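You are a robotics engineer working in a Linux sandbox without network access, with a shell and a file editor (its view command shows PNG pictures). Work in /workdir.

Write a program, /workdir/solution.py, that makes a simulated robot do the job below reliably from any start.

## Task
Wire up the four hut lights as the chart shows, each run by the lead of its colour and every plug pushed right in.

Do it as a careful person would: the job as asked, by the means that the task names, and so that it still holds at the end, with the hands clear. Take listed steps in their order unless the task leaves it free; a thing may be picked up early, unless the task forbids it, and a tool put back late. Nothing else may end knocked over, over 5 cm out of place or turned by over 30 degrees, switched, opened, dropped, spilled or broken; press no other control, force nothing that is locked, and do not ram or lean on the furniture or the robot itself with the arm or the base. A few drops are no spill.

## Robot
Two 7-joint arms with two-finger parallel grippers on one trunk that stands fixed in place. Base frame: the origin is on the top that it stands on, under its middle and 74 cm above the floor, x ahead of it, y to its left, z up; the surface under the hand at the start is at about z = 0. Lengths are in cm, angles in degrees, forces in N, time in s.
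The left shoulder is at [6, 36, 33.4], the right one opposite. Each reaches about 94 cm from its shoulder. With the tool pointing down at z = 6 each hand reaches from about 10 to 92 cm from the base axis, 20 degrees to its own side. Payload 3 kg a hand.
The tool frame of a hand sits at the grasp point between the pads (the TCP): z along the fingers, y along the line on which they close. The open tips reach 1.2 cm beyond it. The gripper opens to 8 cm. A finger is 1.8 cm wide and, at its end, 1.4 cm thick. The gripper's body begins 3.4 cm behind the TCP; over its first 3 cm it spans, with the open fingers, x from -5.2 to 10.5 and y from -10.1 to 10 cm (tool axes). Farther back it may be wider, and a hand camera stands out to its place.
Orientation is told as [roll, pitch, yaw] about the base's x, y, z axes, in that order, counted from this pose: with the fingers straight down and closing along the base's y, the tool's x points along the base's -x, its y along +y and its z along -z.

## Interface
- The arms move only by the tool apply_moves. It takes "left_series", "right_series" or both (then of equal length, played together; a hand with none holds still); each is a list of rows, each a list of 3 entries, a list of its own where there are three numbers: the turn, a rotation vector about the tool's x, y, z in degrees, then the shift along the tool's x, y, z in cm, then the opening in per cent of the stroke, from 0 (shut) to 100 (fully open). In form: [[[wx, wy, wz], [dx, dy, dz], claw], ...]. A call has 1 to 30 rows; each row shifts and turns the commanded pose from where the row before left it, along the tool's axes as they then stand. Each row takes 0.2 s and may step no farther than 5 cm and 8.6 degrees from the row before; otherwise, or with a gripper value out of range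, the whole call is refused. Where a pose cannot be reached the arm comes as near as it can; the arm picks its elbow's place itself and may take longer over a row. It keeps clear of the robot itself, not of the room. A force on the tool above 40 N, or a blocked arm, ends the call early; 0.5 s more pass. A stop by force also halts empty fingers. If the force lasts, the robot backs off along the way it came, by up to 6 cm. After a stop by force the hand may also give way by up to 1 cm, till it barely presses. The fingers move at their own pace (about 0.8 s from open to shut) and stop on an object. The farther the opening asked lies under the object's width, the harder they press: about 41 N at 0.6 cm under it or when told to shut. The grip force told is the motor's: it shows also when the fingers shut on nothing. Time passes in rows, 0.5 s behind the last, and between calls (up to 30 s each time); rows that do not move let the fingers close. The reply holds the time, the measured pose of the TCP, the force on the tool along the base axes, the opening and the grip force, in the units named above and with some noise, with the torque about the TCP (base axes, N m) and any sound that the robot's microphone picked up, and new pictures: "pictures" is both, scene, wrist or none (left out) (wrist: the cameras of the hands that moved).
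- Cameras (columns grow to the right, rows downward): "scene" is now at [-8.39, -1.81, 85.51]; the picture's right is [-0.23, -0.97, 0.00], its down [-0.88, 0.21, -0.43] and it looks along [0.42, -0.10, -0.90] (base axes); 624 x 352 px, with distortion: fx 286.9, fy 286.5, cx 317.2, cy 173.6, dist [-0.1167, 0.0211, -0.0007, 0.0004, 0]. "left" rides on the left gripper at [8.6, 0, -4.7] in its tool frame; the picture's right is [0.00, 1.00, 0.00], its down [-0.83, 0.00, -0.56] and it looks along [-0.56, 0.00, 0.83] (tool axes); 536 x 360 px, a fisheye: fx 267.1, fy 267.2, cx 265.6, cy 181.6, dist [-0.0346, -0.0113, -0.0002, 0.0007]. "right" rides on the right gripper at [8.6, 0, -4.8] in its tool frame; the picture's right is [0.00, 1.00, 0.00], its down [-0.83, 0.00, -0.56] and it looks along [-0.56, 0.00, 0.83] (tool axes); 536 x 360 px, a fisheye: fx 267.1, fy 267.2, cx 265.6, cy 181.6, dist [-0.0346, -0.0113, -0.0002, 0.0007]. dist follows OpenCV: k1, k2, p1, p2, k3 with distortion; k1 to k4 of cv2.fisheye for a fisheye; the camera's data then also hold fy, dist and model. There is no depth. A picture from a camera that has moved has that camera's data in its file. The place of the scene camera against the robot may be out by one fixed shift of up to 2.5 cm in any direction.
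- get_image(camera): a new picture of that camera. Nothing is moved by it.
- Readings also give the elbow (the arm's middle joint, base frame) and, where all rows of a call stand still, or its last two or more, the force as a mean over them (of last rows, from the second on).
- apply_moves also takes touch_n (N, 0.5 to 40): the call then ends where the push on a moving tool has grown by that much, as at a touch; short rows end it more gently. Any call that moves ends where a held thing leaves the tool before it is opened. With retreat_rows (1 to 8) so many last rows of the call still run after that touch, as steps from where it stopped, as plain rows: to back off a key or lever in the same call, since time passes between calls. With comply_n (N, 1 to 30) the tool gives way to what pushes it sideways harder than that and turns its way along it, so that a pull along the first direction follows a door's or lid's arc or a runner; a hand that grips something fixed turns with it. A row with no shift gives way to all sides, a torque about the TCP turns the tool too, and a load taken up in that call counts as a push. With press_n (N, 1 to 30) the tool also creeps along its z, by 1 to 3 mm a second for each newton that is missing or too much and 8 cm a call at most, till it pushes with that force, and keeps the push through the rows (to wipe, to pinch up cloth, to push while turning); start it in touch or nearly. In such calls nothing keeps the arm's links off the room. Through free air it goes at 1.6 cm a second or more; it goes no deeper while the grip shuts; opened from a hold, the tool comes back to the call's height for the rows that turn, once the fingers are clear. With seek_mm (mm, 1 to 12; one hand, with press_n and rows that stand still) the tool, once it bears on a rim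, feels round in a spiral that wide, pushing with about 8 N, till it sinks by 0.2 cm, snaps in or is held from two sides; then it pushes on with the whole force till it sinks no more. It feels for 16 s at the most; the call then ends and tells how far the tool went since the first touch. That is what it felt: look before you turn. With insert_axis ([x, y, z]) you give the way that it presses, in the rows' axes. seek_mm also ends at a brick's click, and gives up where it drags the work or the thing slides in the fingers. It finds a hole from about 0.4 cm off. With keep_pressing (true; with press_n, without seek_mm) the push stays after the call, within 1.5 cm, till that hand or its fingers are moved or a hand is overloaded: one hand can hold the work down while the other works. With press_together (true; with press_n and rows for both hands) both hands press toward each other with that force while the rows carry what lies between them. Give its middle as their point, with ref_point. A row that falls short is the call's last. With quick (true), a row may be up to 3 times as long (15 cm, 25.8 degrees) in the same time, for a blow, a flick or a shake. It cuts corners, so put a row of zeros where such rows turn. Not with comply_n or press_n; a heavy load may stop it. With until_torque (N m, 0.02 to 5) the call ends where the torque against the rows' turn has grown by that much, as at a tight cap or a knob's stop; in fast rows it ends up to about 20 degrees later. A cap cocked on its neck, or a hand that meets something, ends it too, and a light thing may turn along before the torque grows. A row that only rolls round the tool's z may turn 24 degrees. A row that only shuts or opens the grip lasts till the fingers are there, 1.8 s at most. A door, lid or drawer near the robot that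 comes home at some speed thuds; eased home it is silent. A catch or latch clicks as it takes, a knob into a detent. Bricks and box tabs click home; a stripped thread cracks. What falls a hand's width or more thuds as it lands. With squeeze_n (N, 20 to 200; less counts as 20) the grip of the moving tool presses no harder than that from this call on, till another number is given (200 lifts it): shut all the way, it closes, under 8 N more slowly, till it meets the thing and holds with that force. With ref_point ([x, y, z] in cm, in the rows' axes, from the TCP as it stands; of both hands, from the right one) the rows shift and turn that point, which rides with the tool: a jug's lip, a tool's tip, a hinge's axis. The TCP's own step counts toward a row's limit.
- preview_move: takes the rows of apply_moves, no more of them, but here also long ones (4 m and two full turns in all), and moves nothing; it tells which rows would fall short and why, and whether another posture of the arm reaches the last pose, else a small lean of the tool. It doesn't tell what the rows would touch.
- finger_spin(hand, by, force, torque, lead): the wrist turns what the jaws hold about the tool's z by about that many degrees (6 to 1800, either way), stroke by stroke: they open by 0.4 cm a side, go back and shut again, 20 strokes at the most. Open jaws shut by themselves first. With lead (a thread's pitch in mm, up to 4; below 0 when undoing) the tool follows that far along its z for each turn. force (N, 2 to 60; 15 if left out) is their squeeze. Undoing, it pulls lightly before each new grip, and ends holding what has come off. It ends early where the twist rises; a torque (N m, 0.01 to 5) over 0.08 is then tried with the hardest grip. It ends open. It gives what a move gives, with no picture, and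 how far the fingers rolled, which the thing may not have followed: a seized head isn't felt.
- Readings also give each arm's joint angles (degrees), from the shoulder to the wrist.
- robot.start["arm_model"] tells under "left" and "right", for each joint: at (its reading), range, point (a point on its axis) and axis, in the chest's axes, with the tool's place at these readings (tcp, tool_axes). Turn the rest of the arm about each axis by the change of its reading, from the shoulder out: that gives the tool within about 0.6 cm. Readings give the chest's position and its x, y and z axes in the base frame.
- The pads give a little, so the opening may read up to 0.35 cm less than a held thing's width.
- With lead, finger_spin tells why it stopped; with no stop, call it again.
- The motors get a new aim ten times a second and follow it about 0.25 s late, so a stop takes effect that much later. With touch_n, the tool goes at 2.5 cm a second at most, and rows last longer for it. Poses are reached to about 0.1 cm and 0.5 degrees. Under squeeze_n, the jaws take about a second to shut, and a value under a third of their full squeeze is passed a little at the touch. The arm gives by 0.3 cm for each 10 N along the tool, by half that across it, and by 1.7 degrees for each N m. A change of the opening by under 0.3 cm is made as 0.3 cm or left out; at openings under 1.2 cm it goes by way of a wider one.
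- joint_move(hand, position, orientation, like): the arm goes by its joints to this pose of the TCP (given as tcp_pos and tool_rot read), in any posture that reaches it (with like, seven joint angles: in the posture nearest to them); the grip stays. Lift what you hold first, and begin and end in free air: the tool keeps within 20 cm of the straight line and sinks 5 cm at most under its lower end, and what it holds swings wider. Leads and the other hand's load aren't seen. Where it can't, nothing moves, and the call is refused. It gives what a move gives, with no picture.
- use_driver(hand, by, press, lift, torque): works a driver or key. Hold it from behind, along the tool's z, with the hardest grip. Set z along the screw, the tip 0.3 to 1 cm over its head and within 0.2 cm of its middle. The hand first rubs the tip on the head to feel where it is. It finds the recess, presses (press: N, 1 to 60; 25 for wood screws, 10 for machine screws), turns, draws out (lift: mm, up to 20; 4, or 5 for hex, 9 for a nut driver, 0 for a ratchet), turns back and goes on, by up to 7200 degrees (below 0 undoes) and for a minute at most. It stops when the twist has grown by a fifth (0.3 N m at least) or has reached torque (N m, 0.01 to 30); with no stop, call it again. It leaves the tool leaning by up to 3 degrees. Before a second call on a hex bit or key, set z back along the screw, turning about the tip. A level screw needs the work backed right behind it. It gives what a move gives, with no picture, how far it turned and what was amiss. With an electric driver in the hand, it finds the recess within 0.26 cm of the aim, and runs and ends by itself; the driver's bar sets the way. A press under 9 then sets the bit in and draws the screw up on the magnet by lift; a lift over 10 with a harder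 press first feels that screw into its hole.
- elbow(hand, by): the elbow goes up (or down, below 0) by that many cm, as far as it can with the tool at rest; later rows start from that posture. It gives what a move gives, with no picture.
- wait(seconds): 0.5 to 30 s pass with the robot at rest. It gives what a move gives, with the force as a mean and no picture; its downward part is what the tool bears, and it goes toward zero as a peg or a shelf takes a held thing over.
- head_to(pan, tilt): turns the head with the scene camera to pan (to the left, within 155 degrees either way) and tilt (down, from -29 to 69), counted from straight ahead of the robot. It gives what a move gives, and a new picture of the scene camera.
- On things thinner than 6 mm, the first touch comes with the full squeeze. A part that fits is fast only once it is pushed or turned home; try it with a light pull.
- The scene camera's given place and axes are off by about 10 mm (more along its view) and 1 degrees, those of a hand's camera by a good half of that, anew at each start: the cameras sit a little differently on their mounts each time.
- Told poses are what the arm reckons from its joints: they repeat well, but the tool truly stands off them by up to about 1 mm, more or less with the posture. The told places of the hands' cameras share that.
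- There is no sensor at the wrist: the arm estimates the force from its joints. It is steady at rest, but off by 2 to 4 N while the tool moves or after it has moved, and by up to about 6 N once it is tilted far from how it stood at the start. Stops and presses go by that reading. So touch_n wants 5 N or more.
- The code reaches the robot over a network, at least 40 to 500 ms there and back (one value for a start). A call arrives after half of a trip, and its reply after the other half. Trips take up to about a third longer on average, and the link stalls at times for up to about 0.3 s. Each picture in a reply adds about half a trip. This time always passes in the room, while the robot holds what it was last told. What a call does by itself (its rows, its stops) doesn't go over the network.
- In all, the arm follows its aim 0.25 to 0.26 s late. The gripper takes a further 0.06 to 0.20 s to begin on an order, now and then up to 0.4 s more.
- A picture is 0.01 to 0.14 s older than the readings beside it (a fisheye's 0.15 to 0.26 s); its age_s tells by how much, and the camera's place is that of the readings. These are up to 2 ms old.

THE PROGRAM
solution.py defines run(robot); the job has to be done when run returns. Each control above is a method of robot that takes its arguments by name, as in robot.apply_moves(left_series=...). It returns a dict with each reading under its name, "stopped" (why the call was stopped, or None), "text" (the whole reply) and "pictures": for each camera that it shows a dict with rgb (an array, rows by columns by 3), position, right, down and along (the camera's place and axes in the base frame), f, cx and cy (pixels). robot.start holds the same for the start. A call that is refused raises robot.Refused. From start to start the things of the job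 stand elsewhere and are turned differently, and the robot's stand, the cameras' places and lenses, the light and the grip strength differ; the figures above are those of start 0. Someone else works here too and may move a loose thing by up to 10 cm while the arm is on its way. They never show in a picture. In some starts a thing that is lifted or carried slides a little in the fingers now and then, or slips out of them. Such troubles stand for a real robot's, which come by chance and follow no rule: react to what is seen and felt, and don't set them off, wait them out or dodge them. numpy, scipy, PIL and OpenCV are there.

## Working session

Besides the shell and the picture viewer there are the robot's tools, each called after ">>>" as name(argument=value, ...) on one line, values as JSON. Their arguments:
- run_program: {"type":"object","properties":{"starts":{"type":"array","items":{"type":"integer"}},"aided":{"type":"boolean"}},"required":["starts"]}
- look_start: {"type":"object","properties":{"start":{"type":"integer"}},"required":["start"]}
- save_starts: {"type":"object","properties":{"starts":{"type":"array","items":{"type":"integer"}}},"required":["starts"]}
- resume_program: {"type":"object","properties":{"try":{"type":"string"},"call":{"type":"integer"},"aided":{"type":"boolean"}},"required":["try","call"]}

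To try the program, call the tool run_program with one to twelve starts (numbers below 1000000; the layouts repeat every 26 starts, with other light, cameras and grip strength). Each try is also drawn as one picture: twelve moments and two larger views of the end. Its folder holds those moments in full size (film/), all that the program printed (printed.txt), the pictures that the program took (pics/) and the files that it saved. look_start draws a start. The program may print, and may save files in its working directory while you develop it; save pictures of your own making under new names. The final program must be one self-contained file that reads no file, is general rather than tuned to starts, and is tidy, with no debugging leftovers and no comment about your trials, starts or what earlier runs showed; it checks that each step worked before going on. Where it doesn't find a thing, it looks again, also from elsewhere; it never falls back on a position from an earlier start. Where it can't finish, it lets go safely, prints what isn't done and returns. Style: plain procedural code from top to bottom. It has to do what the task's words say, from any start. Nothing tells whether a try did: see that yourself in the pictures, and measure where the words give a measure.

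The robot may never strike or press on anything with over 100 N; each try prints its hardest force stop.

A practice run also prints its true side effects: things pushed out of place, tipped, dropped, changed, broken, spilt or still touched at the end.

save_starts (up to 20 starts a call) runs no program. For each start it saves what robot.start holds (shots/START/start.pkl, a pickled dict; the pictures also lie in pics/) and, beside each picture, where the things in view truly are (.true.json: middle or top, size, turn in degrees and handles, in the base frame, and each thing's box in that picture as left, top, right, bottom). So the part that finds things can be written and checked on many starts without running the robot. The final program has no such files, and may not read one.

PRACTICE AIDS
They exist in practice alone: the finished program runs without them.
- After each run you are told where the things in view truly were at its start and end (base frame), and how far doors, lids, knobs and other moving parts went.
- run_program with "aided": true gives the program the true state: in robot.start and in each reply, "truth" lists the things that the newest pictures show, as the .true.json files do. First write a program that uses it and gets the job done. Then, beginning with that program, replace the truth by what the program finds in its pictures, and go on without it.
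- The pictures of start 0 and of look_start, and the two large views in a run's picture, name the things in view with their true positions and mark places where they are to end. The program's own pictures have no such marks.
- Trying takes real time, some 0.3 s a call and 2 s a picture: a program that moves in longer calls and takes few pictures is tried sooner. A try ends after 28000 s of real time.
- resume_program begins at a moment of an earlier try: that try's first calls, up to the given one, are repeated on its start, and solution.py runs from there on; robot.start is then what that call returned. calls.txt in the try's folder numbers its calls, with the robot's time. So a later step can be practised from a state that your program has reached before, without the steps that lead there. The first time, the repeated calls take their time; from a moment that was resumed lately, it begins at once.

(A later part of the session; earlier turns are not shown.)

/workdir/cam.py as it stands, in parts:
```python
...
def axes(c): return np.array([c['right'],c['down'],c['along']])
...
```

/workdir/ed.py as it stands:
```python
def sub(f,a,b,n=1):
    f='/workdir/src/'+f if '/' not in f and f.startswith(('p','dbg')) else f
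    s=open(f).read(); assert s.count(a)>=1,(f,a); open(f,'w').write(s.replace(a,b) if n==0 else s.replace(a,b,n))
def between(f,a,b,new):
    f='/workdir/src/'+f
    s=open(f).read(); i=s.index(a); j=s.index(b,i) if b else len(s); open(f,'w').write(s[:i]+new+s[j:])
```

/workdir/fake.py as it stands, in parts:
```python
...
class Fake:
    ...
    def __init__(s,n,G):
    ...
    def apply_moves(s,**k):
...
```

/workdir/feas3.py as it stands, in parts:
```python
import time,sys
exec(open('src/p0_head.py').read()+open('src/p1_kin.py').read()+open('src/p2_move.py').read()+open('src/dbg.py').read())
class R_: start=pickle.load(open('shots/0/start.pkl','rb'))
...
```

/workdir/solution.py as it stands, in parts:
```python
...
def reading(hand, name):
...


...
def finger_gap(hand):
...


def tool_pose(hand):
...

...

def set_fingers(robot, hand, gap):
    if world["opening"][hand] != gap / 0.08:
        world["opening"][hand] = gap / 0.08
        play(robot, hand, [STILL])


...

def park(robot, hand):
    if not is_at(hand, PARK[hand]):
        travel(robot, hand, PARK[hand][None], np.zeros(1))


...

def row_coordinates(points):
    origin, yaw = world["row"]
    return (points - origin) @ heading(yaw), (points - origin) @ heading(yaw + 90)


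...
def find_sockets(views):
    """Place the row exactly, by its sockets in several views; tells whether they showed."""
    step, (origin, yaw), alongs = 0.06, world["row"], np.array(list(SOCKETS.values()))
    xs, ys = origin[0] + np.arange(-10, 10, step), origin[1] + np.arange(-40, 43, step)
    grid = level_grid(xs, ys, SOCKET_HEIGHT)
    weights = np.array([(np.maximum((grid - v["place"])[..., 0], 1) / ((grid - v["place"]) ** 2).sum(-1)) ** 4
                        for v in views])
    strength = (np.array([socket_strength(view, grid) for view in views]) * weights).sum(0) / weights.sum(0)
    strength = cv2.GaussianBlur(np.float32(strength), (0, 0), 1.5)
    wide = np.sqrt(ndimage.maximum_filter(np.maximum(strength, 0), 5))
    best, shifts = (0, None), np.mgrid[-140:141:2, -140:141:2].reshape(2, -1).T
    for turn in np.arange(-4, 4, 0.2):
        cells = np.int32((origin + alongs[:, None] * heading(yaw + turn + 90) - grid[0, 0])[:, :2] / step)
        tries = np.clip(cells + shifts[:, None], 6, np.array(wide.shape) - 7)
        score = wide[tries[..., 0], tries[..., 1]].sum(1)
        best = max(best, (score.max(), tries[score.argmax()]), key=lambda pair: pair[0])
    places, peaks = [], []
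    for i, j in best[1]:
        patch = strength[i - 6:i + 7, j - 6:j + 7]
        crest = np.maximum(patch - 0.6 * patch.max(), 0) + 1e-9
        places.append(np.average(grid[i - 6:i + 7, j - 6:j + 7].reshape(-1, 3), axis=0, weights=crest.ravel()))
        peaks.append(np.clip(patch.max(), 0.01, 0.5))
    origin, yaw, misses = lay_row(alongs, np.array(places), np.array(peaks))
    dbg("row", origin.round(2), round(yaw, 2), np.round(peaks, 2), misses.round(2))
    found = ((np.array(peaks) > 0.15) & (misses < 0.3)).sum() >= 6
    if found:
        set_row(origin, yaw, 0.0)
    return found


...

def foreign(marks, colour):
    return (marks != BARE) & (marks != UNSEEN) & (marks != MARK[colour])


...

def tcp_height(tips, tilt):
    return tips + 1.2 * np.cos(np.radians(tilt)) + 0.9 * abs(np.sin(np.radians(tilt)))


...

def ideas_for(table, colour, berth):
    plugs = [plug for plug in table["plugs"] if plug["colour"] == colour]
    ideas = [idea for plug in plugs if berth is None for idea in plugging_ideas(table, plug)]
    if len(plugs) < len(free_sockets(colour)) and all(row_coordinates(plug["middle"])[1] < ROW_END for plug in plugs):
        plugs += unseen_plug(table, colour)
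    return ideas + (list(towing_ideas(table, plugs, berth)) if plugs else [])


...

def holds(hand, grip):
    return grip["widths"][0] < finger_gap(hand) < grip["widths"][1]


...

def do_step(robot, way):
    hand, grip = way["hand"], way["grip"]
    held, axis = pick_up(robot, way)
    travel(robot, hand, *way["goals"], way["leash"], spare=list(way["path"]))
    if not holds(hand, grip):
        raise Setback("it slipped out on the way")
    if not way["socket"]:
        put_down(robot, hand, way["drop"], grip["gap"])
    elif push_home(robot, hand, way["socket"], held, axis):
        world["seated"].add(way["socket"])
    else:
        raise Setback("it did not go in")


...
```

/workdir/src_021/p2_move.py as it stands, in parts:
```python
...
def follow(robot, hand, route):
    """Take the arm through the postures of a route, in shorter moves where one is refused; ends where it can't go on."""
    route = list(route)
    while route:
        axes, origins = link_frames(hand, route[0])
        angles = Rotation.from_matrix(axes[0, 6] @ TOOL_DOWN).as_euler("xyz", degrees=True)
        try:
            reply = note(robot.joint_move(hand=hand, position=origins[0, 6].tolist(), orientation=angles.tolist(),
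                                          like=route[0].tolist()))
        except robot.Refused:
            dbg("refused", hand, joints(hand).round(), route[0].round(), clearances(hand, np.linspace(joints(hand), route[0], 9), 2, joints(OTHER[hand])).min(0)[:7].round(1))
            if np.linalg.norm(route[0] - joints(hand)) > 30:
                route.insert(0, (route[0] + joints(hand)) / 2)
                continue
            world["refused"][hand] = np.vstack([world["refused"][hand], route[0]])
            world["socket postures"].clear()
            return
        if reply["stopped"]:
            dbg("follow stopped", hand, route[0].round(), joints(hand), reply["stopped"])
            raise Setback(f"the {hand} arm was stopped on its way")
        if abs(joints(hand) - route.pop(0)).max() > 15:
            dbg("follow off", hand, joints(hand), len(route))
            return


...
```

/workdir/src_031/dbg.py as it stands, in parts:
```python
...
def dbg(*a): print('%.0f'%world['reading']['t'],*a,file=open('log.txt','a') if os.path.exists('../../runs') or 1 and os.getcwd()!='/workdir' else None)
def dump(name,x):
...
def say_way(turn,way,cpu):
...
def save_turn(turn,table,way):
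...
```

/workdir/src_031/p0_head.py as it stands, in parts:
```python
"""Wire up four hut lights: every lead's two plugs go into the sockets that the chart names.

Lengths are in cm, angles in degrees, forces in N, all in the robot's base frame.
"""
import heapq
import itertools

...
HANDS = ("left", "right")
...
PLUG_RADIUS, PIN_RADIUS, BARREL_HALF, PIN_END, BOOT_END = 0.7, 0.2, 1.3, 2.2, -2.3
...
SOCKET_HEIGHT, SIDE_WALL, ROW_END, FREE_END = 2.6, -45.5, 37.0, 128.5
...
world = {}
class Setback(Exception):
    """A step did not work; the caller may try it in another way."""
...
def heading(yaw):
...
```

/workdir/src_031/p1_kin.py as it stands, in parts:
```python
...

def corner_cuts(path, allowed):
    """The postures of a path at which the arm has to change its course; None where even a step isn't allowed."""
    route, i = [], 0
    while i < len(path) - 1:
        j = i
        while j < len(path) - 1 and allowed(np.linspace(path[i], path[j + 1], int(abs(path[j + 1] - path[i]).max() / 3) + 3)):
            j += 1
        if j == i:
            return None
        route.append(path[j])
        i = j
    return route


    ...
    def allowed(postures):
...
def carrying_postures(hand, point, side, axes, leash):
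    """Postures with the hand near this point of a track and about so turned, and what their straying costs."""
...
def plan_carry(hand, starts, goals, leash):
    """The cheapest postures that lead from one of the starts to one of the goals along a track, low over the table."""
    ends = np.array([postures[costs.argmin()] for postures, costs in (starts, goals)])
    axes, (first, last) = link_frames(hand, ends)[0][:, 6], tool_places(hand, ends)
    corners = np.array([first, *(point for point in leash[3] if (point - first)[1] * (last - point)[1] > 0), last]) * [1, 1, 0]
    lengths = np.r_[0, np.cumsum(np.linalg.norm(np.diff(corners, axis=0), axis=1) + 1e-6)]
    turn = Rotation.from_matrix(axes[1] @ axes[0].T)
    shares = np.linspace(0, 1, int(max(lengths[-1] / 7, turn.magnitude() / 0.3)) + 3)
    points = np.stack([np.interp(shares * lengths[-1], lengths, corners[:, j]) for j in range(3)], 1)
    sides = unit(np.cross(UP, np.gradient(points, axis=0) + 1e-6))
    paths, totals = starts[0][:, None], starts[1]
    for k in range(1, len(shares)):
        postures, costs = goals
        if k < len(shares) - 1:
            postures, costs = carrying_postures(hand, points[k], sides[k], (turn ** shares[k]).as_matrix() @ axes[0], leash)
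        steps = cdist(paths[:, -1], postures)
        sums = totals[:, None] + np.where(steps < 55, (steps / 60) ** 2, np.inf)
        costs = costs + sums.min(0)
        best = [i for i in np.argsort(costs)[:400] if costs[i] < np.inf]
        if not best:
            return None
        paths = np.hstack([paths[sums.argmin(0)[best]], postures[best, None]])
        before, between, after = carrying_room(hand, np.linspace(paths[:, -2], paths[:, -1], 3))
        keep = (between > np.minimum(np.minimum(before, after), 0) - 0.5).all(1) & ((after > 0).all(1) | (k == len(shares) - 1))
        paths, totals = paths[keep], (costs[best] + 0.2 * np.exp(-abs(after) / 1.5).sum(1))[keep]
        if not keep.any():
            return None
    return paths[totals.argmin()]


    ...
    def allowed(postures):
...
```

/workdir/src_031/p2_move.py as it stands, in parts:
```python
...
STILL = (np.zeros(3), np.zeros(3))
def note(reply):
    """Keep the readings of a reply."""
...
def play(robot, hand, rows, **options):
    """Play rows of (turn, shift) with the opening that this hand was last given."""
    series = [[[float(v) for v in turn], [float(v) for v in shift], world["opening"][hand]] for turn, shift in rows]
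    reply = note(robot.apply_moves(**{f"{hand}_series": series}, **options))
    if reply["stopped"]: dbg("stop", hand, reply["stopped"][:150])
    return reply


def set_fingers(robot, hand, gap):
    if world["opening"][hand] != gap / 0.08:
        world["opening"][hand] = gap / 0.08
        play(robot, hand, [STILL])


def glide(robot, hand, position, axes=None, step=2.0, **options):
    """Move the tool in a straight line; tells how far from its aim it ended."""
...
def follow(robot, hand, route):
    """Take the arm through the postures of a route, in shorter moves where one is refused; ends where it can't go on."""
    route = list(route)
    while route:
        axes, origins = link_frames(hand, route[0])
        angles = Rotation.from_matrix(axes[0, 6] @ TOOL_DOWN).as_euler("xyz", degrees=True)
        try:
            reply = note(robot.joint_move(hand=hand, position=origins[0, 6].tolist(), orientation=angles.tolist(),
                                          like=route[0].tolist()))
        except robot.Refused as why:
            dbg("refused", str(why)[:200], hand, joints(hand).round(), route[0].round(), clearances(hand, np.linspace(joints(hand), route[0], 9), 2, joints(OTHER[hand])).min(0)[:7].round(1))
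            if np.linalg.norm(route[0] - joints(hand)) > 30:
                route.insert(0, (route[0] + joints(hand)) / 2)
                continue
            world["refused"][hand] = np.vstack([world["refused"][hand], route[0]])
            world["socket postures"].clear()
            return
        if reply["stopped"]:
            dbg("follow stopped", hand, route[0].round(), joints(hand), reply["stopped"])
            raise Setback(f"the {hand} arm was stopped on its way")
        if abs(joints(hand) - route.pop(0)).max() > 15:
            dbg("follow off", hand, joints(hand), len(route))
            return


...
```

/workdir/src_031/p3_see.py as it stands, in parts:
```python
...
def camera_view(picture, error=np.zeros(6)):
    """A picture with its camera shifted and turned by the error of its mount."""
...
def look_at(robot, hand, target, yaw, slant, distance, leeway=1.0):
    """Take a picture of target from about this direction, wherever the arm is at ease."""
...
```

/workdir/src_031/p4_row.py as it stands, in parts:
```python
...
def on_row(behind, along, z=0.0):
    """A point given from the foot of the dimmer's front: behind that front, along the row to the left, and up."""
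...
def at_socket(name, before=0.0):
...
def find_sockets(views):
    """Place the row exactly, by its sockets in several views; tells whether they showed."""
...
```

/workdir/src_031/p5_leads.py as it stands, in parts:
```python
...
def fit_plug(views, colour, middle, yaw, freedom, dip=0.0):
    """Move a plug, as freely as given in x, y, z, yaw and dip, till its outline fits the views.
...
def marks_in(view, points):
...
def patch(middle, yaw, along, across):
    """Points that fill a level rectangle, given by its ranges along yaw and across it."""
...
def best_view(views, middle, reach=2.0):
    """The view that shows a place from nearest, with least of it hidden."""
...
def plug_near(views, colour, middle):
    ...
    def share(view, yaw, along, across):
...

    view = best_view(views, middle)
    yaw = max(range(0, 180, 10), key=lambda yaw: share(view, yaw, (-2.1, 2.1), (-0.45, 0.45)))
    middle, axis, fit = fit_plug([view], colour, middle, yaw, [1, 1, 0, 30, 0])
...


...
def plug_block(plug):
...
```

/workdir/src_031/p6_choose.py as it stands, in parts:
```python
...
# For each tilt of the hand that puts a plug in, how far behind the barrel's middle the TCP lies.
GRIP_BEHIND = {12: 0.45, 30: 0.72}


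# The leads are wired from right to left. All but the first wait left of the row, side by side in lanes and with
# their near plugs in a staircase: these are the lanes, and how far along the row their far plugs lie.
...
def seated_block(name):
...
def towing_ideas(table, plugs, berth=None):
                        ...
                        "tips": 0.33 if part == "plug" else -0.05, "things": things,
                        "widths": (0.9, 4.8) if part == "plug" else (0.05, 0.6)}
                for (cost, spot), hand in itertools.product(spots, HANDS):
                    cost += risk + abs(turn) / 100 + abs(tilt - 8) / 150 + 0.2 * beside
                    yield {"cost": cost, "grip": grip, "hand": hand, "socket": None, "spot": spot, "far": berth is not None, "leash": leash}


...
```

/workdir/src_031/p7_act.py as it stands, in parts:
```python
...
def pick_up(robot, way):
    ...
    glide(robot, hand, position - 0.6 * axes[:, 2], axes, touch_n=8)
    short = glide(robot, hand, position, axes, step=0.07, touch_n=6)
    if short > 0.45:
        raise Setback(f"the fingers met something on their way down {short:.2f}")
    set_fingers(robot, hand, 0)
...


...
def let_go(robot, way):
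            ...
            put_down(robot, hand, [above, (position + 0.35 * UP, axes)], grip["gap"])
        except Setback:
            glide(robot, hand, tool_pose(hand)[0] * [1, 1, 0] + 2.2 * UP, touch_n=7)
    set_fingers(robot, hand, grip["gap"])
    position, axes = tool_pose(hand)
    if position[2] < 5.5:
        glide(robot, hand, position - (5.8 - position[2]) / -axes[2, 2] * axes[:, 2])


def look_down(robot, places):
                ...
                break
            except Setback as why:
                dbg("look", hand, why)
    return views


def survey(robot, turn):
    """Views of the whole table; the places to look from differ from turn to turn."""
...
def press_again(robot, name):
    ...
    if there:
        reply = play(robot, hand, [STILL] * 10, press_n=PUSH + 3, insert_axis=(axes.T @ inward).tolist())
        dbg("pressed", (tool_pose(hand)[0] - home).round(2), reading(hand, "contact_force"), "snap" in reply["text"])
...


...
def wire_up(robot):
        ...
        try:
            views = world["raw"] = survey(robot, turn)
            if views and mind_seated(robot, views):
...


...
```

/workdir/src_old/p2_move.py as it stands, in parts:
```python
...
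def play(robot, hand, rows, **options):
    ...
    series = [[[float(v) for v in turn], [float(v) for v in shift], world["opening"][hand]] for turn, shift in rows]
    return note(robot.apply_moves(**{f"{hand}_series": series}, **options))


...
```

View /workdir/v/a.png

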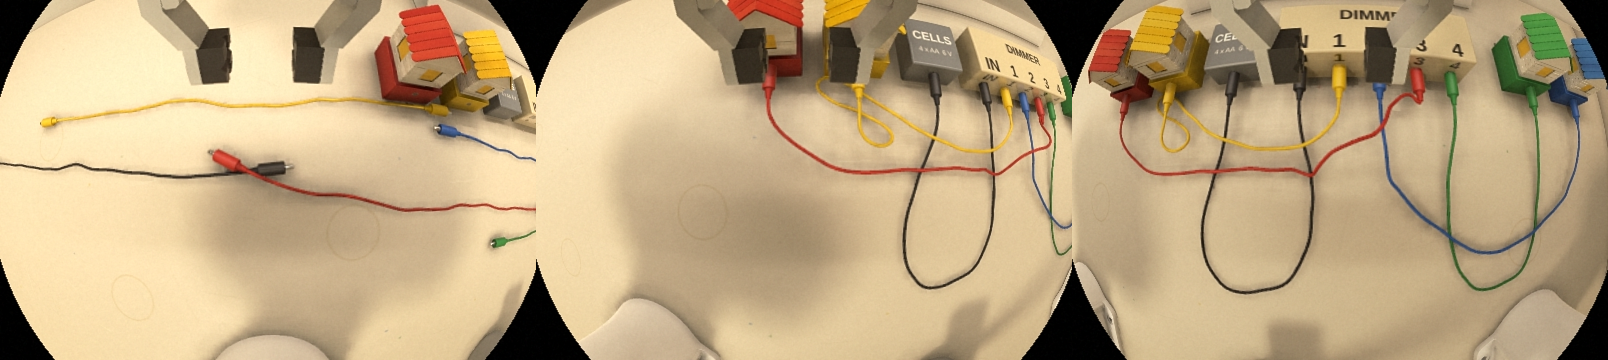

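```bash
cd /workdir && cat > /tmp/e4.py <<'EOF'
import re,glob
from ed import sub
C='src/p6_choose.py';A='src/p7_act.py';M='src/p2_move.py'
sub(C,'''                        "widths": (0.9, 4.8) if part == "plug" else (0.05, 0.6)}
                for (cost, spot), hand in itertools.product(spots, HANDS):
                    cost += risk + abs(turn) / 100 + abs(tilt - 8) / 150 + 0.2 * beside
                    yield {"cost": cost, "grip": grip, "hand": hand, "socket": None, "spot": spot, "far": berth is not None, "leash": leash}''',
'''                        "widths": (0.9, 4.8) if part == "plug" else (0.12, 0.6)}
                slippery = abs(turn) / 100 + (turn == 90) + abs(tilt - 8) / (150 if part == "plug" else 40)
                for (cost, spot), hand in itertools.product(spots, HANDS):
                    yield {"cost": cost + risk + slippery + 0.2 * beside, "grip": grip, "hand": hand, "socket": None,
                           "spot": spot, "far": berth is not None, "leash": leash}''')
sub(M,'''    reply = note(robot.apply_moves(**{f"{hand}_series": series}, **options))
    if reply["stopped"]: dbg("stop", hand, reply["stopped"][:150])
    return reply
''','''    return note(robot.apply_moves(**{f"{hand}_series": series}, **options))
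''')
sub(M,'except robot.Refused as why:','except robot.Refused:')
sub(A,'''    short = glide(robot, hand, position, axes, step=0.07, touch_n=6)
    if short > 0.45:
        raise Setback(f"the fingers met something on their way down {short:.2f}")''','''    if glide(robot, hand, position, axes, step=0.07, touch_n=6) > 0.45:
        raise Setback("the fingers met something on their way down")''')
sub(A,'''            except Setback as why:
                dbg("look", hand, why)
    return views


def survey''','''            except Setback:
                continue
    return views


def survey''')
sub(A,'''        except Setback as why:
            dbg("look", hand, why)''','''        except Setback:
            continue''')
sub(A,'''    except Setback as why:
        dbg("SETBACK", why)
        let_go''','''    except Setback:
        let_go''')
sub(A,'''        except Setback as why:
            dbg("SETBACK", why)
            continue''','''        except Setback:
            continue''')
sub(A,'views = world["raw"] = survey','views = survey')
sub(A,'        reply = play(robot, hand, [STILL] * 10,','        play(robot, hand, [STILL] * 10,')
for f in glob.glob('src/p*.py'):
    L=[l for l in open(f).read().split('\n') if not re.match(r'\s*(dbg\(|dump\(|if not route and spare: dbg|t0 = time|save_turn\(|say_way\()',l)]
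    open(f,'w').write('\n'.join(L))
EOF
PYTHONPATH=. python /tmp/e4.py && cat src/p[0-9]*.py > /tmp/f.py && grep -n "dbg\|dump\|time\.\|raw" /tmp/f.py; python -c "import ast;ast.parse(open('/tmp/f.py').read())"; wc -l /tmp/f.py; for f in src/p*.py; do awk -v f=$f 'length>120{print f":"NR": "$0}' $f; done
```

```text
738:    Between the drawn yellow and green huts, the four coloured lines rise side by side to sockets 1 to 4."""
1122:    """The best few places to draw a point of a lead to, with their costs; trails are the lengths from it to the plugs."""
1150:    """The places on a lead to draw it by: part, plug, point, the lead's direction there, lengths to the plugs, cost."""
1165:    """Ways to draw a lead, by a plug or by its cord, to its berth or else to where its plugs are easier to pick up."""
1268:    """Whether a lead lies before the row, or has at least not been drawn away from it."""
1555:    """Draw both hands out between the chart and the shelf, learn how their cameras sit, and place the row exactly."""
1642 /tmp/f.py
src/p1_kin.py:209:         while j < len(path) - 1 and allowed(np.linspace(path[i], path[j + 1], int(abs(path[j + 1] - path[i]).max() / 3) + 3)):
src/p1_kin.py:305:         if behind < max(along - ROW_END - 4, 0) - 4 and np.linalg.norm(place + lean @ axes @ held_end - anchor) < length:
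src/p1_kin.py:315:     corners = np.array([first, *(point for point in leash[3] if (point - first)[1] * (last - point)[1] > 0), last]) * [1, 1, 0]
src/p1_kin.py:325:             postures, costs = carrying_postures(hand, points[k], sides[k], (turn ** shares[k]).as_matrix() @ axes[0], leash)
src/p1_kin.py:334:         keep = (between > np.minimum(np.minimum(before, after), 0) - 0.5).all(1) & ((after > 0).all(1) | (k == len(shares) - 1))
src/p2_move.py:63:     """Take the arm through the postures of a route, in shorter moves where one is refused; ends where it can't go on."""
src/p3_see.py:87:         grey = cv2.resize(cv2.cvtColor(view["rgb"], cv2.COLOR_RGB2GRAY), None, fx=2, fy=2, interpolation=cv2.INTER_CUBIC)
src/p4_row.py:21:     """Place the row, and with it the chart behind it, the shelf above that, the walls and the things at the table's end."""
src/p5_leads.py:46:         bare = ~hidden & (cv2.dilate(np.uint8((loss.max(-1) > 0.4) | (np.ptp(loss, axis=-1) > 0.14)), np.ones((5, 5))) == 0)
src/p5_leads.py:179:     tails = [max(share(one, way, (-3.4, -1.9), (-0.6, 0.6)) for one in (view, best_view(views, middle - 2.6 * heading(way), 0.8)))
src/p6_choose.py:36:     """How awkward a plug would be to pick up at these points: by the row or the robot, far out, or among other leads."""
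src/p6_choose.py:50:     return [seated_block(name) for name in world["seated"]] + [plug_block(plug) for plug in table["plugs"] if plug is not but]
src/p6_choose.py:92:     """Where the lead is fast, how much cord is free from there, where that cord ends in the tool's frame, and its track."""
src/p6_choose.py:112:     """What putting this plug into this socket does to the lead's other end, or to the plugs that its loop will cover."""
src/p6_choose.py:146:     """The best few places to draw a point of a lead to, with their costs; trails are the lengths from it to the plugs."""
src/p6_choose.py:247:             return dict(idea, starts=(grip[hand][0], costs), cost=idea["cost"] + costs.min() + 0.25 * (hand != world["hands"][0]))
src/p7_act.py:10:     """How far off its place a second view shows a plug, and how it dips, which shows from behind; None if nothing fits."""
src/p7_act.py:25:     ahead, behind = (marks_in(view, patch(plug["middle"], plug["yaw"] + turn, (2.8, 4.0), (-0.9, 0.9))) for turn in (0, 180))
src/p7_act.py:87:     ring = np.sin(np.pi * shares) * (np.cos(3 * np.pi * shares) * side + np.sin(3 * np.pi * shares) * np.cross(axis, side))
src/p7_act.py:88:     for more, lower, radius in ((-4, 0, 0), (-4, 0, 0), (0, 0.2, 0), (0, 0.45, 0), (0, 0.7, 0), (0, 0.2, 0.15), (5, 0.1, 0.25)):
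src/p7_act.py:179:     middle, _, fit = fit_plug([best_view(views, at_socket(name, 2.8))], colour, at_socket(name, BARREL_HALF), yaw, [1, 0.3, 0, 0, 0])
src/p7_act.py:231:             views.append(look_at(robot, hand, on_row(behind, side * (along + farther), 4), side * yaw, slant, 23 + farther))
src/p7_act.py:250:             if find_sockets([camera_view(view, errors[hand]) for hand in HANDS for view in views[hand] if view["along"][0] > 0.4]):
```

```bash
cd /workdir && cat > /tmp/e5.py <<'EOF'
from ed import sub
H,K,M,S,R,L,C,A=['src/p%s.py'%n for n in '0_head 1_kin 2_move 3_see 4_row 5_leads 6_choose 7_act'.split()]
sub(H,'''"""Wire up four hut lights: every lead's two plugs go into the sockets that the chart names.

''','''"""Wire up four hut lights: every lead's two plugs go into the sockets that the chart names.

The robot places the row of boxes and reads the chart. Then it looks over the table and takes one step, again and
again: it draws a lead aside or into reach, or it picks a plug up and pushes it into its socket till it snaps in.

''')
sub(K,'''        while j < len(path) - 1 and allowed(np.linspace(path[i], path[j + 1], int(abs(path[j + 1] - path[i]).max() / 3) + 3)):
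''','''        while j < len(path) - 1 and allowed(sweep(path[i], path[j + 1])):
''')
sub(K,'''def corner_cuts(path, allowed):''','''def sweep(start, end):
    """Postures close together on the straight way between two."""
    return np.linspace(start, end, int(abs(end - start).max() / 3) + 3)


def corner_cuts(path, allowed):''')
sub(K,'''        if behind < max(along - ROW_END - 4, 0) - 4 and np.linalg.norm(place + lean @ axes @ held_end - anchor) < length:
''','''        slack = length - np.linalg.norm(place + lean @ axes @ held_end - anchor)
        if behind < max(along - ROW_END - 4, 0) - 4 and slack > 0:
''')
sub(K,'''    corners = np.array([first, *(point for point in leash[3] if (point - first)[1] * (last - point)[1] > 0), last]) * [1, 1, 0]
''','''    track = [point for point in leash[3] if (point - first)[1] * (last - point)[1] > 0]
    corners = np.array([first, *track, last]) * [1, 1, 0]
''')
sub(K,'''        postures, costs = goals
        if k < len(shares) - 1:
            postures, costs = carrying_postures(hand, points[k], sides[k], (turn ** shares[k]).as_matrix() @ axes[0], leash)
''','''        at_goal, turned = k == len(shares) - 1, (turn ** shares[k]).as_matrix() @ axes[0]
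        postures, costs = goals if at_goal else carrying_postures(hand, points[k], sides[k], turned, leash)
''')
sub(K,'((after > 0).all(1) | (k == len(shares) - 1))','((after > 0).all(1) | at_goal)')
sub(M,'''"""Take the arm through the postures of a route, in shorter moves where one is refused; ends where it can't go on."""''',
'''"""Take the arm along a route of postures, in shorter moves where one is refused; ends where it can't go on."""''')
sub(M,'''    if world["opening"][hand] != gap / 0.08:
        world["opening"][hand] = gap / 0.08
''','''    opening = min(gap / 0.08, 100.0)
    if world["opening"][hand] != opening:
        world["opening"][hand] = opening
''')
sub(S,'''        grey = cv2.resize(cv2.cvtColor(view["rgb"], cv2.COLOR_RGB2GRAY), None, fx=2, fy=2, interpolation=cv2.INTER_CUBIC)
''','''        grey = cv2.cvtColor(view["rgb"], cv2.COLOR_RGB2GRAY)
        grey = cv2.resize(grey, None, fx=2, fy=2, interpolation=cv2.INTER_CUBIC)
''')
sub(R,'''"""Place the row, and with it the chart behind it, the shelf above that, the walls and the things at the table's end."""''',
'''"""Place the row, and with it the chart behind it, the shelf above, the walls and what stands at the table's end."""''')
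sub(L,'''        bare = ~hidden & (cv2.dilate(np.uint8((loss.max(-1) > 0.4) | (np.ptp(loss, axis=-1) > 0.14)), np.ones((5, 5))) == 0)
''','''        covered = np.uint8((loss.max(-1) > 0.4) | (np.ptp(loss, axis=-1) > 0.14))
        bare = ~hidden & (cv2.dilate(covered, np.ones((5, 5))) == 0)
''')
sub(L,'''    view = best_view(views, middle)
    yaw = max(range''','''    def tail(yaw):
        behind = best_view(views, middle - 2.6 * heading(yaw), 0.8)
        return max(share(one, yaw, (-3.4, -1.9), (-0.6, 0.6)) for one in (view, behind))

    view = best_view(views, middle)
    yaw = max(range''')
sub(L,'''    tails = [max(share(one, way, (-3.4, -1.9), (-0.6, 0.6)) for one in (view, best_view(views, middle - 2.6 * heading(way), 0.8)))
             for way in (yaw, yaw + 180)]
''','''    tails = [tail(yaw), tail(yaw + 180)]
''')
sub(C,'''"""How awkward a plug would be to pick up at these points: by the row or the robot, far out, or among other leads."""''',
'''"""How awkward a plug would be to pick up at these points: by the row or the robot, far out, or among leads."""''')
sub(C,'''    return [seated_block(name) for name in world["seated"]] + [plug_block(plug) for plug in table["plugs"] if plug is not but]
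''','''    loose = [plug_block(plug) for plug in table["plugs"] if plug is not but]
    return [seated_block(name) for name in world["seated"]] + loose
''')
sub(C,'''"""Where the lead is fast, how much cord is free from there, where that cord ends in the tool's frame, and its track."""''',
'''"""Where the lead is fast, how much cord is free, where that cord ends in the tool's frame, and its track."""''')
sub(C,'''"""What putting this plug into this socket does to the lead's other end, or to the plugs that its loop will cover."""''',
'''"""What putting a plug into this socket does to the lead's other end, or to the plugs that its loop will cover."""''')
sub(C,'''"""The best few places to draw a point of a lead to, with their costs; trails are the lengths from it to the plugs."""''',
'''"""The best few places to draw a point of a lead to, with costs; trails are the lengths from it to the plugs."""''')
sub(C,'''            return dict(idea, starts=(grip[hand][0], costs), cost=idea["cost"] + costs.min() + 0.25 * (hand != world["hands"][0]))
''','''            cost = idea["cost"] + costs.min() + 0.25 * (hand != world["hands"][0])
            return dict(idea, starts=(grip[hand][0], costs), cost=cost)
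''')
sub(C,'''GRIP_BEHIND = {12: 0.45, 30: 0.72}


#''','''GRIP_BEHIND = {12: 0.45, 30: 0.72}

#''')
sub(A,'''"""How far off its place a second view shows a plug, and how it dips, which shows from behind; None if nothing fits."""''',
'''"""How far off a second view shows a plug, and how it dips, which shows from behind; None if nothing fits."""''')
sub(A,'''    ahead, behind = (marks_in(view, patch(plug["middle"], plug["yaw"] + turn, (2.8, 4.0), (-0.9, 0.9))) for turn in (0, 180))
''','''    ahead, behind = (marks_in(view, patch(plug["middle"], plug["yaw"] + turn, (2.8, 4.0), (-0.9, 0.9)))
                     for turn in (0, 180))
''')
sub(A,'''    ring = np.sin(np.pi * shares) * (np.cos(3 * np.pi * shares) * side + np.sin(3 * np.pi * shares) * np.cross(axis, side))
    for more, lower, radius in ((-4, 0, 0), (-4, 0, 0), (0, 0.2, 0), (0, 0.45, 0), (0, 0.7, 0), (0, 0.2, 0.15), (5, 0.1, 0.25)):
''','''    angles = np.pi * shares
    ring = np.sin(angles) * (np.cos(3 * angles) * side + np.sin(3 * angles) * np.cross(axis, side))
    for more, lower, radius in ((-4, 0, 0), (-4, 0, 0), (0, 0.2, 0), (0, 0.45, 0), (0, 0.7, 0), (0, 0.2, 0.15),
                                (5, 0.1, 0.25)):
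''')
sub(A,'''    middle, _, fit = fit_plug([best_view(views, at_socket(name, 2.8))], colour, at_socket(name, BARREL_HALF), yaw, [1, 0.3, 0, 0, 0])
''','''    view = best_view(views, at_socket(name, 2.8))
    middle, _, fit = fit_plug([view], colour, at_socket(name, BARREL_HALF), yaw, [1, 0.3, 0, 0, 0])
''')
sub(A,'''        try:
            views.append(look_at(robot, hand, on_row(behind, side * (along + farther), 4), side * yaw, slant, 23 + farther))
''','''        target = on_row(behind, side * (along + farther), 4)
        try:
            views.append(look_at(robot, hand, target, side * yaw, slant, 23 + farther))
''')
sub(A,'''            if find_sockets([camera_view(view, errors[hand]) for hand in HANDS for view in views[hand] if view["along"][0] > 0.4]):
''','''            if find_sockets([camera_view(view, errors[hand]) for hand in HANDS for view in views[hand]
                             if view["along"][0] > 0.4]):
''')
EOF
PYTHONPATH=. python /tmp/e5.py && cat src/p[0-9]*.py > /tmp/f.py; for f in src/p*.py; do awk -v f=$f 'length>120{print f":"NR": "$0}' $f; done
cat > lint.py <<'EOF'
import ast,sys,builtins
src=open(sys.argv[1]).read();T=ast.parse(src)
names=[n for n in ast.walk(T) if isinstance(n,ast.Name)]
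loads={n.id for n in names if isinstance(n.ctx,ast.Load)}
top=set()
for n in T.body:
    if isinstance(n,(ast.FunctionDef,ast.ClassDef)): top.add(n.name)
    elif isinstance(n,(ast.Import,ast.ImportFrom)): top|={a.asname or a.name for a in n.names}
    else: top|={m.id for m in ast.walk(n) if isinstance(m,ast.Name) and isinstance(m.ctx,ast.Store)}
print('unused top',top-loads)
for f in T.body:
    if isinstance(f,ast.FunctionDef):
        ld={n.id for n in ast.walk(f) if isinstance(n,ast.Name) and isinstance(n.ctx,ast.Load)}
        stv={n.id for n in ast.walk(f) if isinstance(n,ast.Name) and isinstance(n.ctx,ast.Store)}|{a.arg for a in ast.walk(f) if isinstance(a,ast.arg)}|{h.name for h in ast.walk(f) if isinstance(h,ast.ExceptHandler) and h.name}|{g.name for g in ast.walk(f) if isinstance(g,ast.FunctionDef) and g is not f}
        if stv-ld-{'_'}: print(f.name,'unused',stv-ld-{'_'})
        if ld-stv-top-set(dir(builtins)): print(f.name,'UNDEFINED',ld-stv-top-set(dir(builtins)))
        if stv&top: print(f.name,'shadows',stv&top)
print('no doc:',[f.name for f in T.body if isinstance(f,ast.FunctionDef) and not ast.get_docstring(f)])
EOF
python lint.py /tmp/f.py; grep -n '  *$' /tmp/f.py | head; grep -n "#" /tmp/f.py
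```

```text
unused top {'run'}
wrap shadows {'angle'}
hand_balls shadows {'x', 'z', 'y'}
link_frames shadows {'hand'}
postures_for shadows {'hand'}
arm_balls shadows {'hand'}
clearances shadows {'hand'}
good_postures shadows {'hand'}
lacking shadows {'hand'}
tool_places shadows {'hand'}
plan_path shadows {'hand'}
raised shadows {'hand'}
plan_travel shadows {'hand'}
carrying_room shadows {'hand'}
carrying_postures shadows {'hand'}
plan_carry shadows {'hand'}
carrying_route shadows {'hand'}
reading shadows {'hand'}
joints shadows {'hand'}
finger_gap shadows {'hand'}
tool_pose shadows {'hand'}
play shadows {'hand'}
set_fingers shadows {'hand'}
glide shadows {'hand'}
is_at shadows {'hand'}
follow shadows {'hand'}
travel shadows {'hand'}
park shadows {'hand'}
call_up shadows {'hand'}
take_view shadows {'hand'}
to_rays shadows {'angle'}
level_grid shadows {'z'}
look_at shadows {'hand'}
on_row shadows {'z'}
colour_strengths shadows {'colour'}
spot_row shadows {'colour'}
find_sockets shadows {'patch'}
read_chart shadows {'colour'}
fit_plug shadows {'x', 'colour'}
foreign shadows {'colour'}
map_table shadows {'colour'}
plug_near shadows {'colour'}
find_plugs shadows {'colour'}
seated_ends shadows {'colour'}
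trace_cord shadows {'colour'}
free_sockets shadows {'colour'}
unease shadows {'colour'}
socket_postures shadows {'hand'}
leash_of shadows {'colour'}
plugging_cost shadows {'colour'}
plugging_ideas shadows {'colour', 'hand'}
landings shadows {'colour'}
towing_ideas shadows {'colour', 'hand'}
with_postures shadows {'hand'}
with_route shadows {'hand'}
unseen_plug shadows {'colour'}
share_out_berths shadows {'colour'}
in_the_way shadows {'colour'}
tasks shadows {'colour'}
ideas_for shadows {'colour'}
choose_step shadows {'number'}
holds shadows {'hand'}
look_again shadows {'colour'}
pick_up shadows {'hand'}
put_down shadows {'hand'}
straighten shadows {'hand'}
push_home shadows {'hand'}
do_step shadows {'hand'}
let_go shadows {'hand'}
look_down shadows {'hand'}
looks_seated shadows {'colour'}
press_again shadows {'hand'}
mind_seated shadows {'colour'}
look_round shadows {'hand'}
get_ready shadows {'hand'}
find_wiring shadows {'hand'}
stand_clear shadows {'hand'}
run shadows {'hand'}
no doc: ['unit', 'heading', 'yaw_of', 'wrap', 'tool_places', 'reading', 'joints', 'finger_gap', 'tool_pose', 'set_fingers', 'park', 'to_pixels', 'to_rays', 'level_grid', 'row_coordinates', 'at_socket', 'marks_in', 'on_map', 'marks_on', 'foreign', 'plug_block', 'seated_ends', 'free_sockets', 'seated_block', 'tcp_height', 'ideas_for', 'holds', 'do_step', 'run']
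24:# A plug, measured along its axis from the middle of its barrel.
28:# The row of boxes, measured along its front from the dimmer's middle socket to the left.
33:# What the program knows: filled in by run().
57:# ---------------------------------------------------------------- arm geometry
68:# Balls that wrap the right arm: link, x, y, z in that link's frame, radius. The left arm is its mirror image.
79:# Balls that wrap the gripper's body, the block on its front and the camera at its back.
155:# ---------------------------------------------------------------- room to move
157:# Balls that wrap the trunk: its foot, the plate on that, and the pole that leans back.
162:# How far one arm keeps off each ball of the other arm's base.
414:# ---------------------------------------------------------------- moving
525:# ---------------------------------------------------------------- cameras
639:# ---------------------------------------------------------------- the row of boxes
765:# ---------------------------------------------------------------- seeing the leads
994:# ---------------------------------------------------------------- choosing what to do
996:# Grips, each as the hand's turn off the lead's direction and the opening that this takes.
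1002:# For each tilt of the hand that puts a plug in, how far behind the barrel's middle the TCP lies.
1005:# The leads are wired from right to left. All but the first wait left of the row, side by side in lanes and with
1006:# their near plugs in a staircase: these are the lanes, and how far along the row their far plugs lie.
1336:# ---------------------------------------------------------------- doing it
```

```bash
cd /workdir && cat > /tmp/e6.py <<'EOF'
from ed import sub
H,K,M,S,R,L,C,A=['src/p%s.py'%n for n in '0_head 1_kin 2_move 3_see 4_row 5_leads 6_choose 7_act'.split()]
s=open(R).read()
s=s.replace('        patch = strength[','        window = strength[').replace('np.maximum(patch - 0.6 * patch.max(), 0)','np.maximum(window - 0.6 * window.max(), 0)').replace('np.clip(patch.max()','np.clip(window.max()')
open(R,'w').write(s)
def doc(f,head,text): sub(f,head+'\n',head+'\n    """'+text+'"""\n')
doc(M,'def set_fingers(robot, hand, gap):','Open or shut the fingers to this gap.')
doc(M,'def park(robot, hand):','Fold an arm up, out of the way.')
doc(R,'def row_coordinates(points):','How far points lie behind the row\'s front, and how far along it.')
doc(L,'def foreign(marks, colour):','Which marks belong to another lead than this one.')
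doc(C,'def tcp_height(tips, tilt):','How high the TCP is when the lowest corner of the tilted fingers is at the height tips.')
doc(C,'def ideas_for(table, colour, berth):','All ideas for one lead: to plug it in or draw it into reach, or else to draw it to this berth.')
doc(A,'def holds(hand, grip):','Whether the shut fingers stand as far apart as what they are meant to hold.')
doc(A,'def do_step(robot, way):','Pick a lead up, carry it, and put it down or plug it in.')
EOF
PYTHONPATH=. python /tmp/e6.py
cat > src/dbg2.py <<'EOF'

# ---- debug wrappers
def _wrap(name):
    def deco(g):
        f=globals()[name]; globals()[name]=lambda *a,**k: g(f,*a,**k)
    return deco
TURN=[0]
@_wrap('play')
def _(f,robot,hand,rows,**o):
    r=f(robot,hand,rows,**o)
    if r['stopped']: dbg('stop',hand,r['stopped'][:150])
    if 'press_n' in o: dbg('seek' if 'seek_mm' in o else 'straighten',o['press_n'],tool_pose(hand)[0],finger_gap(hand),reading(hand,'contact_force'),'SNAP'*('heard: snap' in r['text']))
    elif len(rows)==1 and world['opening'][hand]==0: dbg('shut',finger_gap(hand),tool_pose(hand)[0])
    return r
@_wrap('survey')
def _(f,robot,turn):
    TURN[0]=turn; world['raw']=f(robot,turn); return world['raw']
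@_wrap('choose_step')
def _(f,table):
    t0=time.process_time(); way=f(table); save_turn(TURN[0],table,way)
    if way: say_way(TURN[0],way,time.process_time()-t0)
    return way
@_wrap('refit')
def _(f,plug,view,b):
    dump('hover',(view,{k:v for k,v in plug.items() if k!='view'})); r=f(plug,view,b); dbg('hover fit',r); return r
@_wrap('press_again')
def _(f,robot,name):
    r=f(robot,name); dbg('press again',name,r); return r
@_wrap('set_row')
def _(f,*a):
    if 'reading' in world and 't' in world['reading']: dbg('row',*a)
    return f(*a)
def _init(self,*a): dbg('SETBACK',*a); Exception.__init__(self,*a)
Setback.__init__=_init
EOF
echo 'cat src/p[0-9]*.py src/dbg.py src/dbg2.py ${1:-ex.py} > solution.py' > mk.sh
echo 'cat src/p[0-9]*.py > solution.py' > fin.sh
sh fin.sh; python lint.py solution.py | grep -v shadows; python -c "import solution"; wc solution.py; awk 'length>120' solution.py; sed -n 1,60p solution.py; sed -n '/^# -* doing it/,$p' solution.py | sed -n 1,150p
```

```text
unused top {'run'}
no doc: ['unit', 'heading', 'yaw_of', 'wrap', 'tool_places', 'reading', 'joints', 'finger_gap', 'tool_pose', 'to_pixels', 'to_rays', 'level_grid', 'at_socket', 'marks_in', 'on_map', 'marks_on', 'plug_block', 'seated_ends', 'free_sockets', 'seated_block', 'run']
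 1672 10665 83810 solution.py
"""Wire up four hut lights: every lead's two plugs go into the sockets that the chart names.

The robot places the row of boxes and reads the chart. Then it looks over the table and takes one step, again and
again: it draws a lead aside or into reach, or it picks a plug up and pushes it into its socket till it snaps in.

Lengths are in cm, angles in degrees, forces in N, all in the robot's base frame.
"""
import heapq
import itertools

import cv2
import numpy as np
from scipy import ndimage
from scipy.linalg import block_diag
from scipy.optimize import least_squares
from scipy.sparse.csgraph import dijkstra
from scipy.spatial.distance import cdist
from scipy.spatial.transform import Rotation

HANDS = ("left", "right")
OTHER = {"left": "right", "right": "left"}
UP = np.array([0.0, 0.0, 1.0])

# A plug, measured along its axis from the middle of its barrel.
PLUG_RADIUS, PIN_RADIUS, BARREL_HALF, PIN_END, BOOT_END = 0.7, 0.2, 1.3, 2.2, -2.3
CORD_LENGTH = 48.5

# The row of boxes, measured along its front from the dimmer's middle socket to the left.
SOCKETS = {"red hut": 33.5, "yellow hut": 24.5, "cells": 15.5, "IN": 8.0, "1": 4.0, "2": 0.0, "3": -4.0, "4": -8.0,
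           "green hut": -20.0, "blue hut": -30.0}
SOCKET_HEIGHT, SIDE_WALL, ROW_END, FREE_END = 2.6, -45.5, 37.0, 128.5

# What the program knows: filled in by run().
world = {}


class Setback(Exception):
    """A step did not work; the caller may try it in another way."""


def unit(v):
    return v / np.linalg.norm(v, axis=-1, keepdims=True)


def heading(yaw):
    return np.array([np.cos(np.radians(yaw)), np.sin(np.radians(yaw)), 0.0])


def yaw_of(v):
    return float(np.degrees(np.arctan2(v[1], v[0])))


def wrap(angle):
    return (angle + 180) % 360 - 180


# ---------------------------------------------------------------- arm geometry

TOOL_DOWN = np.diag([-1.0, 1.0, -1.0])
SHOULDER = {"left": np.array([6.0, 36.0, 33.4]), "right": np.array([6.0, -36.0, 33.4])}
# ---------------------------------------------------------------- doing it

def holds(hand, grip):
    """Whether the shut fingers stand as far apart as what they are meant to hold."""
    return grip["widths"][0] < finger_gap(hand) < grip["widths"][1]


def refit(plug, view, from_behind):
    """How far off a second view shows a plug, and how it dips, which shows from behind; None if nothing fits."""
    both = [plug["view"], view]
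    for views, lift, dip, least in ((both, 0.5, 0, 0.8), (both, 0, 0, 0.8), (both, 0, 25 * from_behind, 0.8),
                                    (both, 0.5, 0, 0.65), (both, 0, 0, 0.65), ([view], 0, 0, 0.65)):
        middle, axis, fit = fit_plug(views, plug["colour"], plug["middle"], plug["yaw"], [1, 1, lift, 30, dip], dip)
        off, dip = middle - plug["middle"], np.degrees(np.arcsin(-axis[2]))
        if fit > least and np.linalg.norm(off[:2]) < 0.8 and dip > 18:
            return off, dip
        if fit > least and np.linalg.norm(off) < 0.8 and off[2] > -0.25:
            return np.r_[off[:2], (off[2] - 0.15) * (off[2] > 0.3)], 0.0
    return None


def points_back(plug, view):
    """Whether a view shows the cord before a plug, and none behind it."""
    ahead, behind = (marks_in(view, patch(plug["middle"], plug["yaw"] + turn, (2.8, 4.0), (-0.9, 0.9)))
                     for turn in (0, 180))
    own = MARK[plug["colour"]]
    return (ahead == own).mean() > 0.1 and (behind == own).mean() < 0.02 and (behind == BARE).mean() > 0.7


def look_again(robot, way):
    """From above a grip, check that the lead still lies there; gives how far off a plug lies, and how it dips."""
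    grip, view = way["grip"], mark_colours(take_view(robot, way["hand"]))
    plug, colour, found = grip["plug"], grip["plug"]["colour"], None
    marks = marks_in(view, patch(grip["point"], grip["yaw"], (-0.6, 0.6), (-0.5, 0.5)))
    own, doubted = (marks == MARK[colour]).mean(), tried(colour, near=grip["point"])
    if own < 0.1 and (marks == BARE).mean() > 0.5 and not doubted:
        raise Setback("it no longer lies there")
    if grip["part"] == "plug" and (marks == UNSEEN).mean() < 0.3:
        if foreign(marks, colour).mean() > max(3 * own, 0.5):
            raise Setback("another lead lies there")
        found = refit(plug, view, bool(way["socket"]))
        if not found and not doubted:
            raise Setback("it does not lie as it did")
    off, dip = found or (np.zeros(3), 0.0)
    if way["socket"] and not dip and points_back(plug, view):
        raise Setback("it points the other way")
    return off, dip


def pick_up(robot, way):
    """Grip the lead and lift it; gives the plug's middle and its axis in the tool's frame."""
    hand, grip = way["hand"], way["grip"]
    call_up(robot, hand)
    set_fingers(robot, hand, grip["gap"])
    travel(robot, hand, way["path"][:1], np.zeros(1), spare=way["approach"])
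    off, dip = look_again(robot, way)
    lean = Rotation.from_rotvec(dip * heading(grip["yaw"] + 90), degrees=True).as_matrix()
    above, (position, axes) = grip["poses"]
    middle = grip["point"] + grip["back"] * heading(grip["yaw"])
    middle, position, axes = middle + off, middle + off + lean @ (position - middle), lean @ axes
    if dip and hand_room(position, axes, grip["gap"]) < 0.3:
        raise Setback("there is no room to grip it as it stands")
    glide(robot, hand, position - 0.6 * axes[:, 2], axes, touch_n=8)
    if glide(robot, hand, position, axes, step=0.07, touch_n=6) > 0.45:
        raise Setback("the fingers met something on their way down")
    set_fingers(robot, hand, 0)
    position, axes = tool_pose(hand)
    if not holds(hand, grip):
        raise Setback("the fingers did not get it")
    if glide(robot, hand, *above, touch_n=12) > 1.5 or not holds(hand, grip):
        raise Setback("it did not come up")
    return axes.T @ (middle - position) * [1, 0, 1], unit(axes.T @ lean @ heading(grip["yaw"]) * [1, 0, 1])


def put_down(robot, hand, poses, gap):
    """From the upper of two poses, lower the lead to the other, let go and rise again."""
    glide(robot, hand, *poses[1], touch_n=8)
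    set_fingers(robot, hand, gap)
    glide(robot, hand, *poses[0])


def straighten(robot, hand, home, axis):
    """Press a plug that sticks aslant in its socket and lead it into line; tells whether it snapped home.

    The line is sought lower down as well, since the plug may sit high in the fingers, and in rings at last."""
    side, shares = np.array([0.0, 1.0, 0.0]), np.linspace(0, 1, 9)[:, None]
    angles = np.pi * shares
    ring = np.sin(angles) * (np.cos(3 * angles) * side + np.sin(3 * angles) * np.cross(axis, side))
    for more, lower, radius in ((-4, 0, 0), (-4, 0, 0), (0, 0.2, 0), (0, 0.45, 0), (0, 0.7, 0), (0, 0.2, 0.15),
                                (5, 0.1, 0.25)):
        position, axes = tool_pose(hand)
        off = np.cross(axis, np.cross(axes.T @ (home - lower * UP - position), axis))
        rows = [(np.zeros(3), shift) for shift in np.diff(1.3 * shares * off + radius * ring, axis=0)]
        reply = play(robot, hand, rows + [STILL] * 3, press_n=PUSH + more, insert_axis=axis.tolist())
        sideways = np.linalg.norm(np.cross(axes @ axis, reading(hand, "contact_force")))
        if "heard: snap" in reply["text"] or reply["stopped"] or sideways > 18:
            break
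    return "heard: snap" in reply["text"]


def push_home(robot, hand, name, held, axis):
    """Put the held plug into a socket, feeling for the hole; tells whether it snapped in."""
    inward, axes = heading(world["row"][1]), tool_pose(hand)[1]
    axes = Rotation.align_vectors([inward], [axes @ axis])[0].as_matrix() @ axes
    above, before, home = (position for position, _ in socket_poses(name, axes, held))
    for spiral, push in ((6, PUSH), (10, PUSH), (10, PUSH + 8)):
        if finger_gap(hand) < 1.0 or glide(robot, hand, before, axes, step=1.2, touch_n=10) > 0.6:
            break
        reply = play(robot, hand, [STILL] * 3, press_n=push, seek_mm=spiral, insert_axis=axis.tolist())
        sank, slid = "it sank" in (reply["stopped"] or ""), (tool_pose(hand)[0] - home) @ inward > 0.5
        if "heard: snap" in reply["text"] or (sank and not slid and straighten(robot, hand, home, axis)):
            set_fingers(robot, hand, GRIP_GAP)
            glide(robot, hand, above, axes)
            return True
        glide(robot, hand, tool_pose(hand)[0] - 1.7 * inward, axes)
        if slid:
            break
    glide(robot, hand, above, axes)
    return False


def do_step(robot, way):
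    """Pick a lead up, carry it, and put it down or plug it in."""
    hand, grip = way["hand"], way["grip"]
    held, axis = pick_up(robot, way)
    travel(robot, hand, *way["goals"], way["leash"], spare=list(way["path"]))
    if not holds(hand, grip):
        raise Setback("it slipped out on the way")
    if not way["socket"]:
        put_down(robot, hand, way["drop"], grip["gap"])
    elif push_home(robot, hand, way["socket"], held, axis):
        world["seated"].add(way["socket"])
    else:
        raise Setback("it did not go in")


def let_go(robot, way):
    """After a setback: put back what the hand holds, and leave it open and above the table."""
    hand, grip = way["hand"], way["grip"]
    if world["opening"][hand] == 0 and holds(hand, grip) and tool_pose(hand)[0][2] > 3.5:
        try:
            travel(robot, hand, way["path"][:1], np.zeros(1), (*way["leash"][:3], ()))
            above, (position, axes) = grip["poses"]
            put_down(robot, hand, [above, (position + 0.35 * UP, axes)], grip["gap"])
        except Setback:
            glide(robot, hand, tool_pose(hand)[0] * [1, 1, 0] + 2.2 * UP, touch_n=7)
    set_fingers(robot, hand, grip["gap"])
    position, axes = tool_pose(hand)
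    if position[2] < 5.5:
        glide(robot, hand, position - (5.8 - position[2]) / -axes[2, 2] * axes[:, 2])
```

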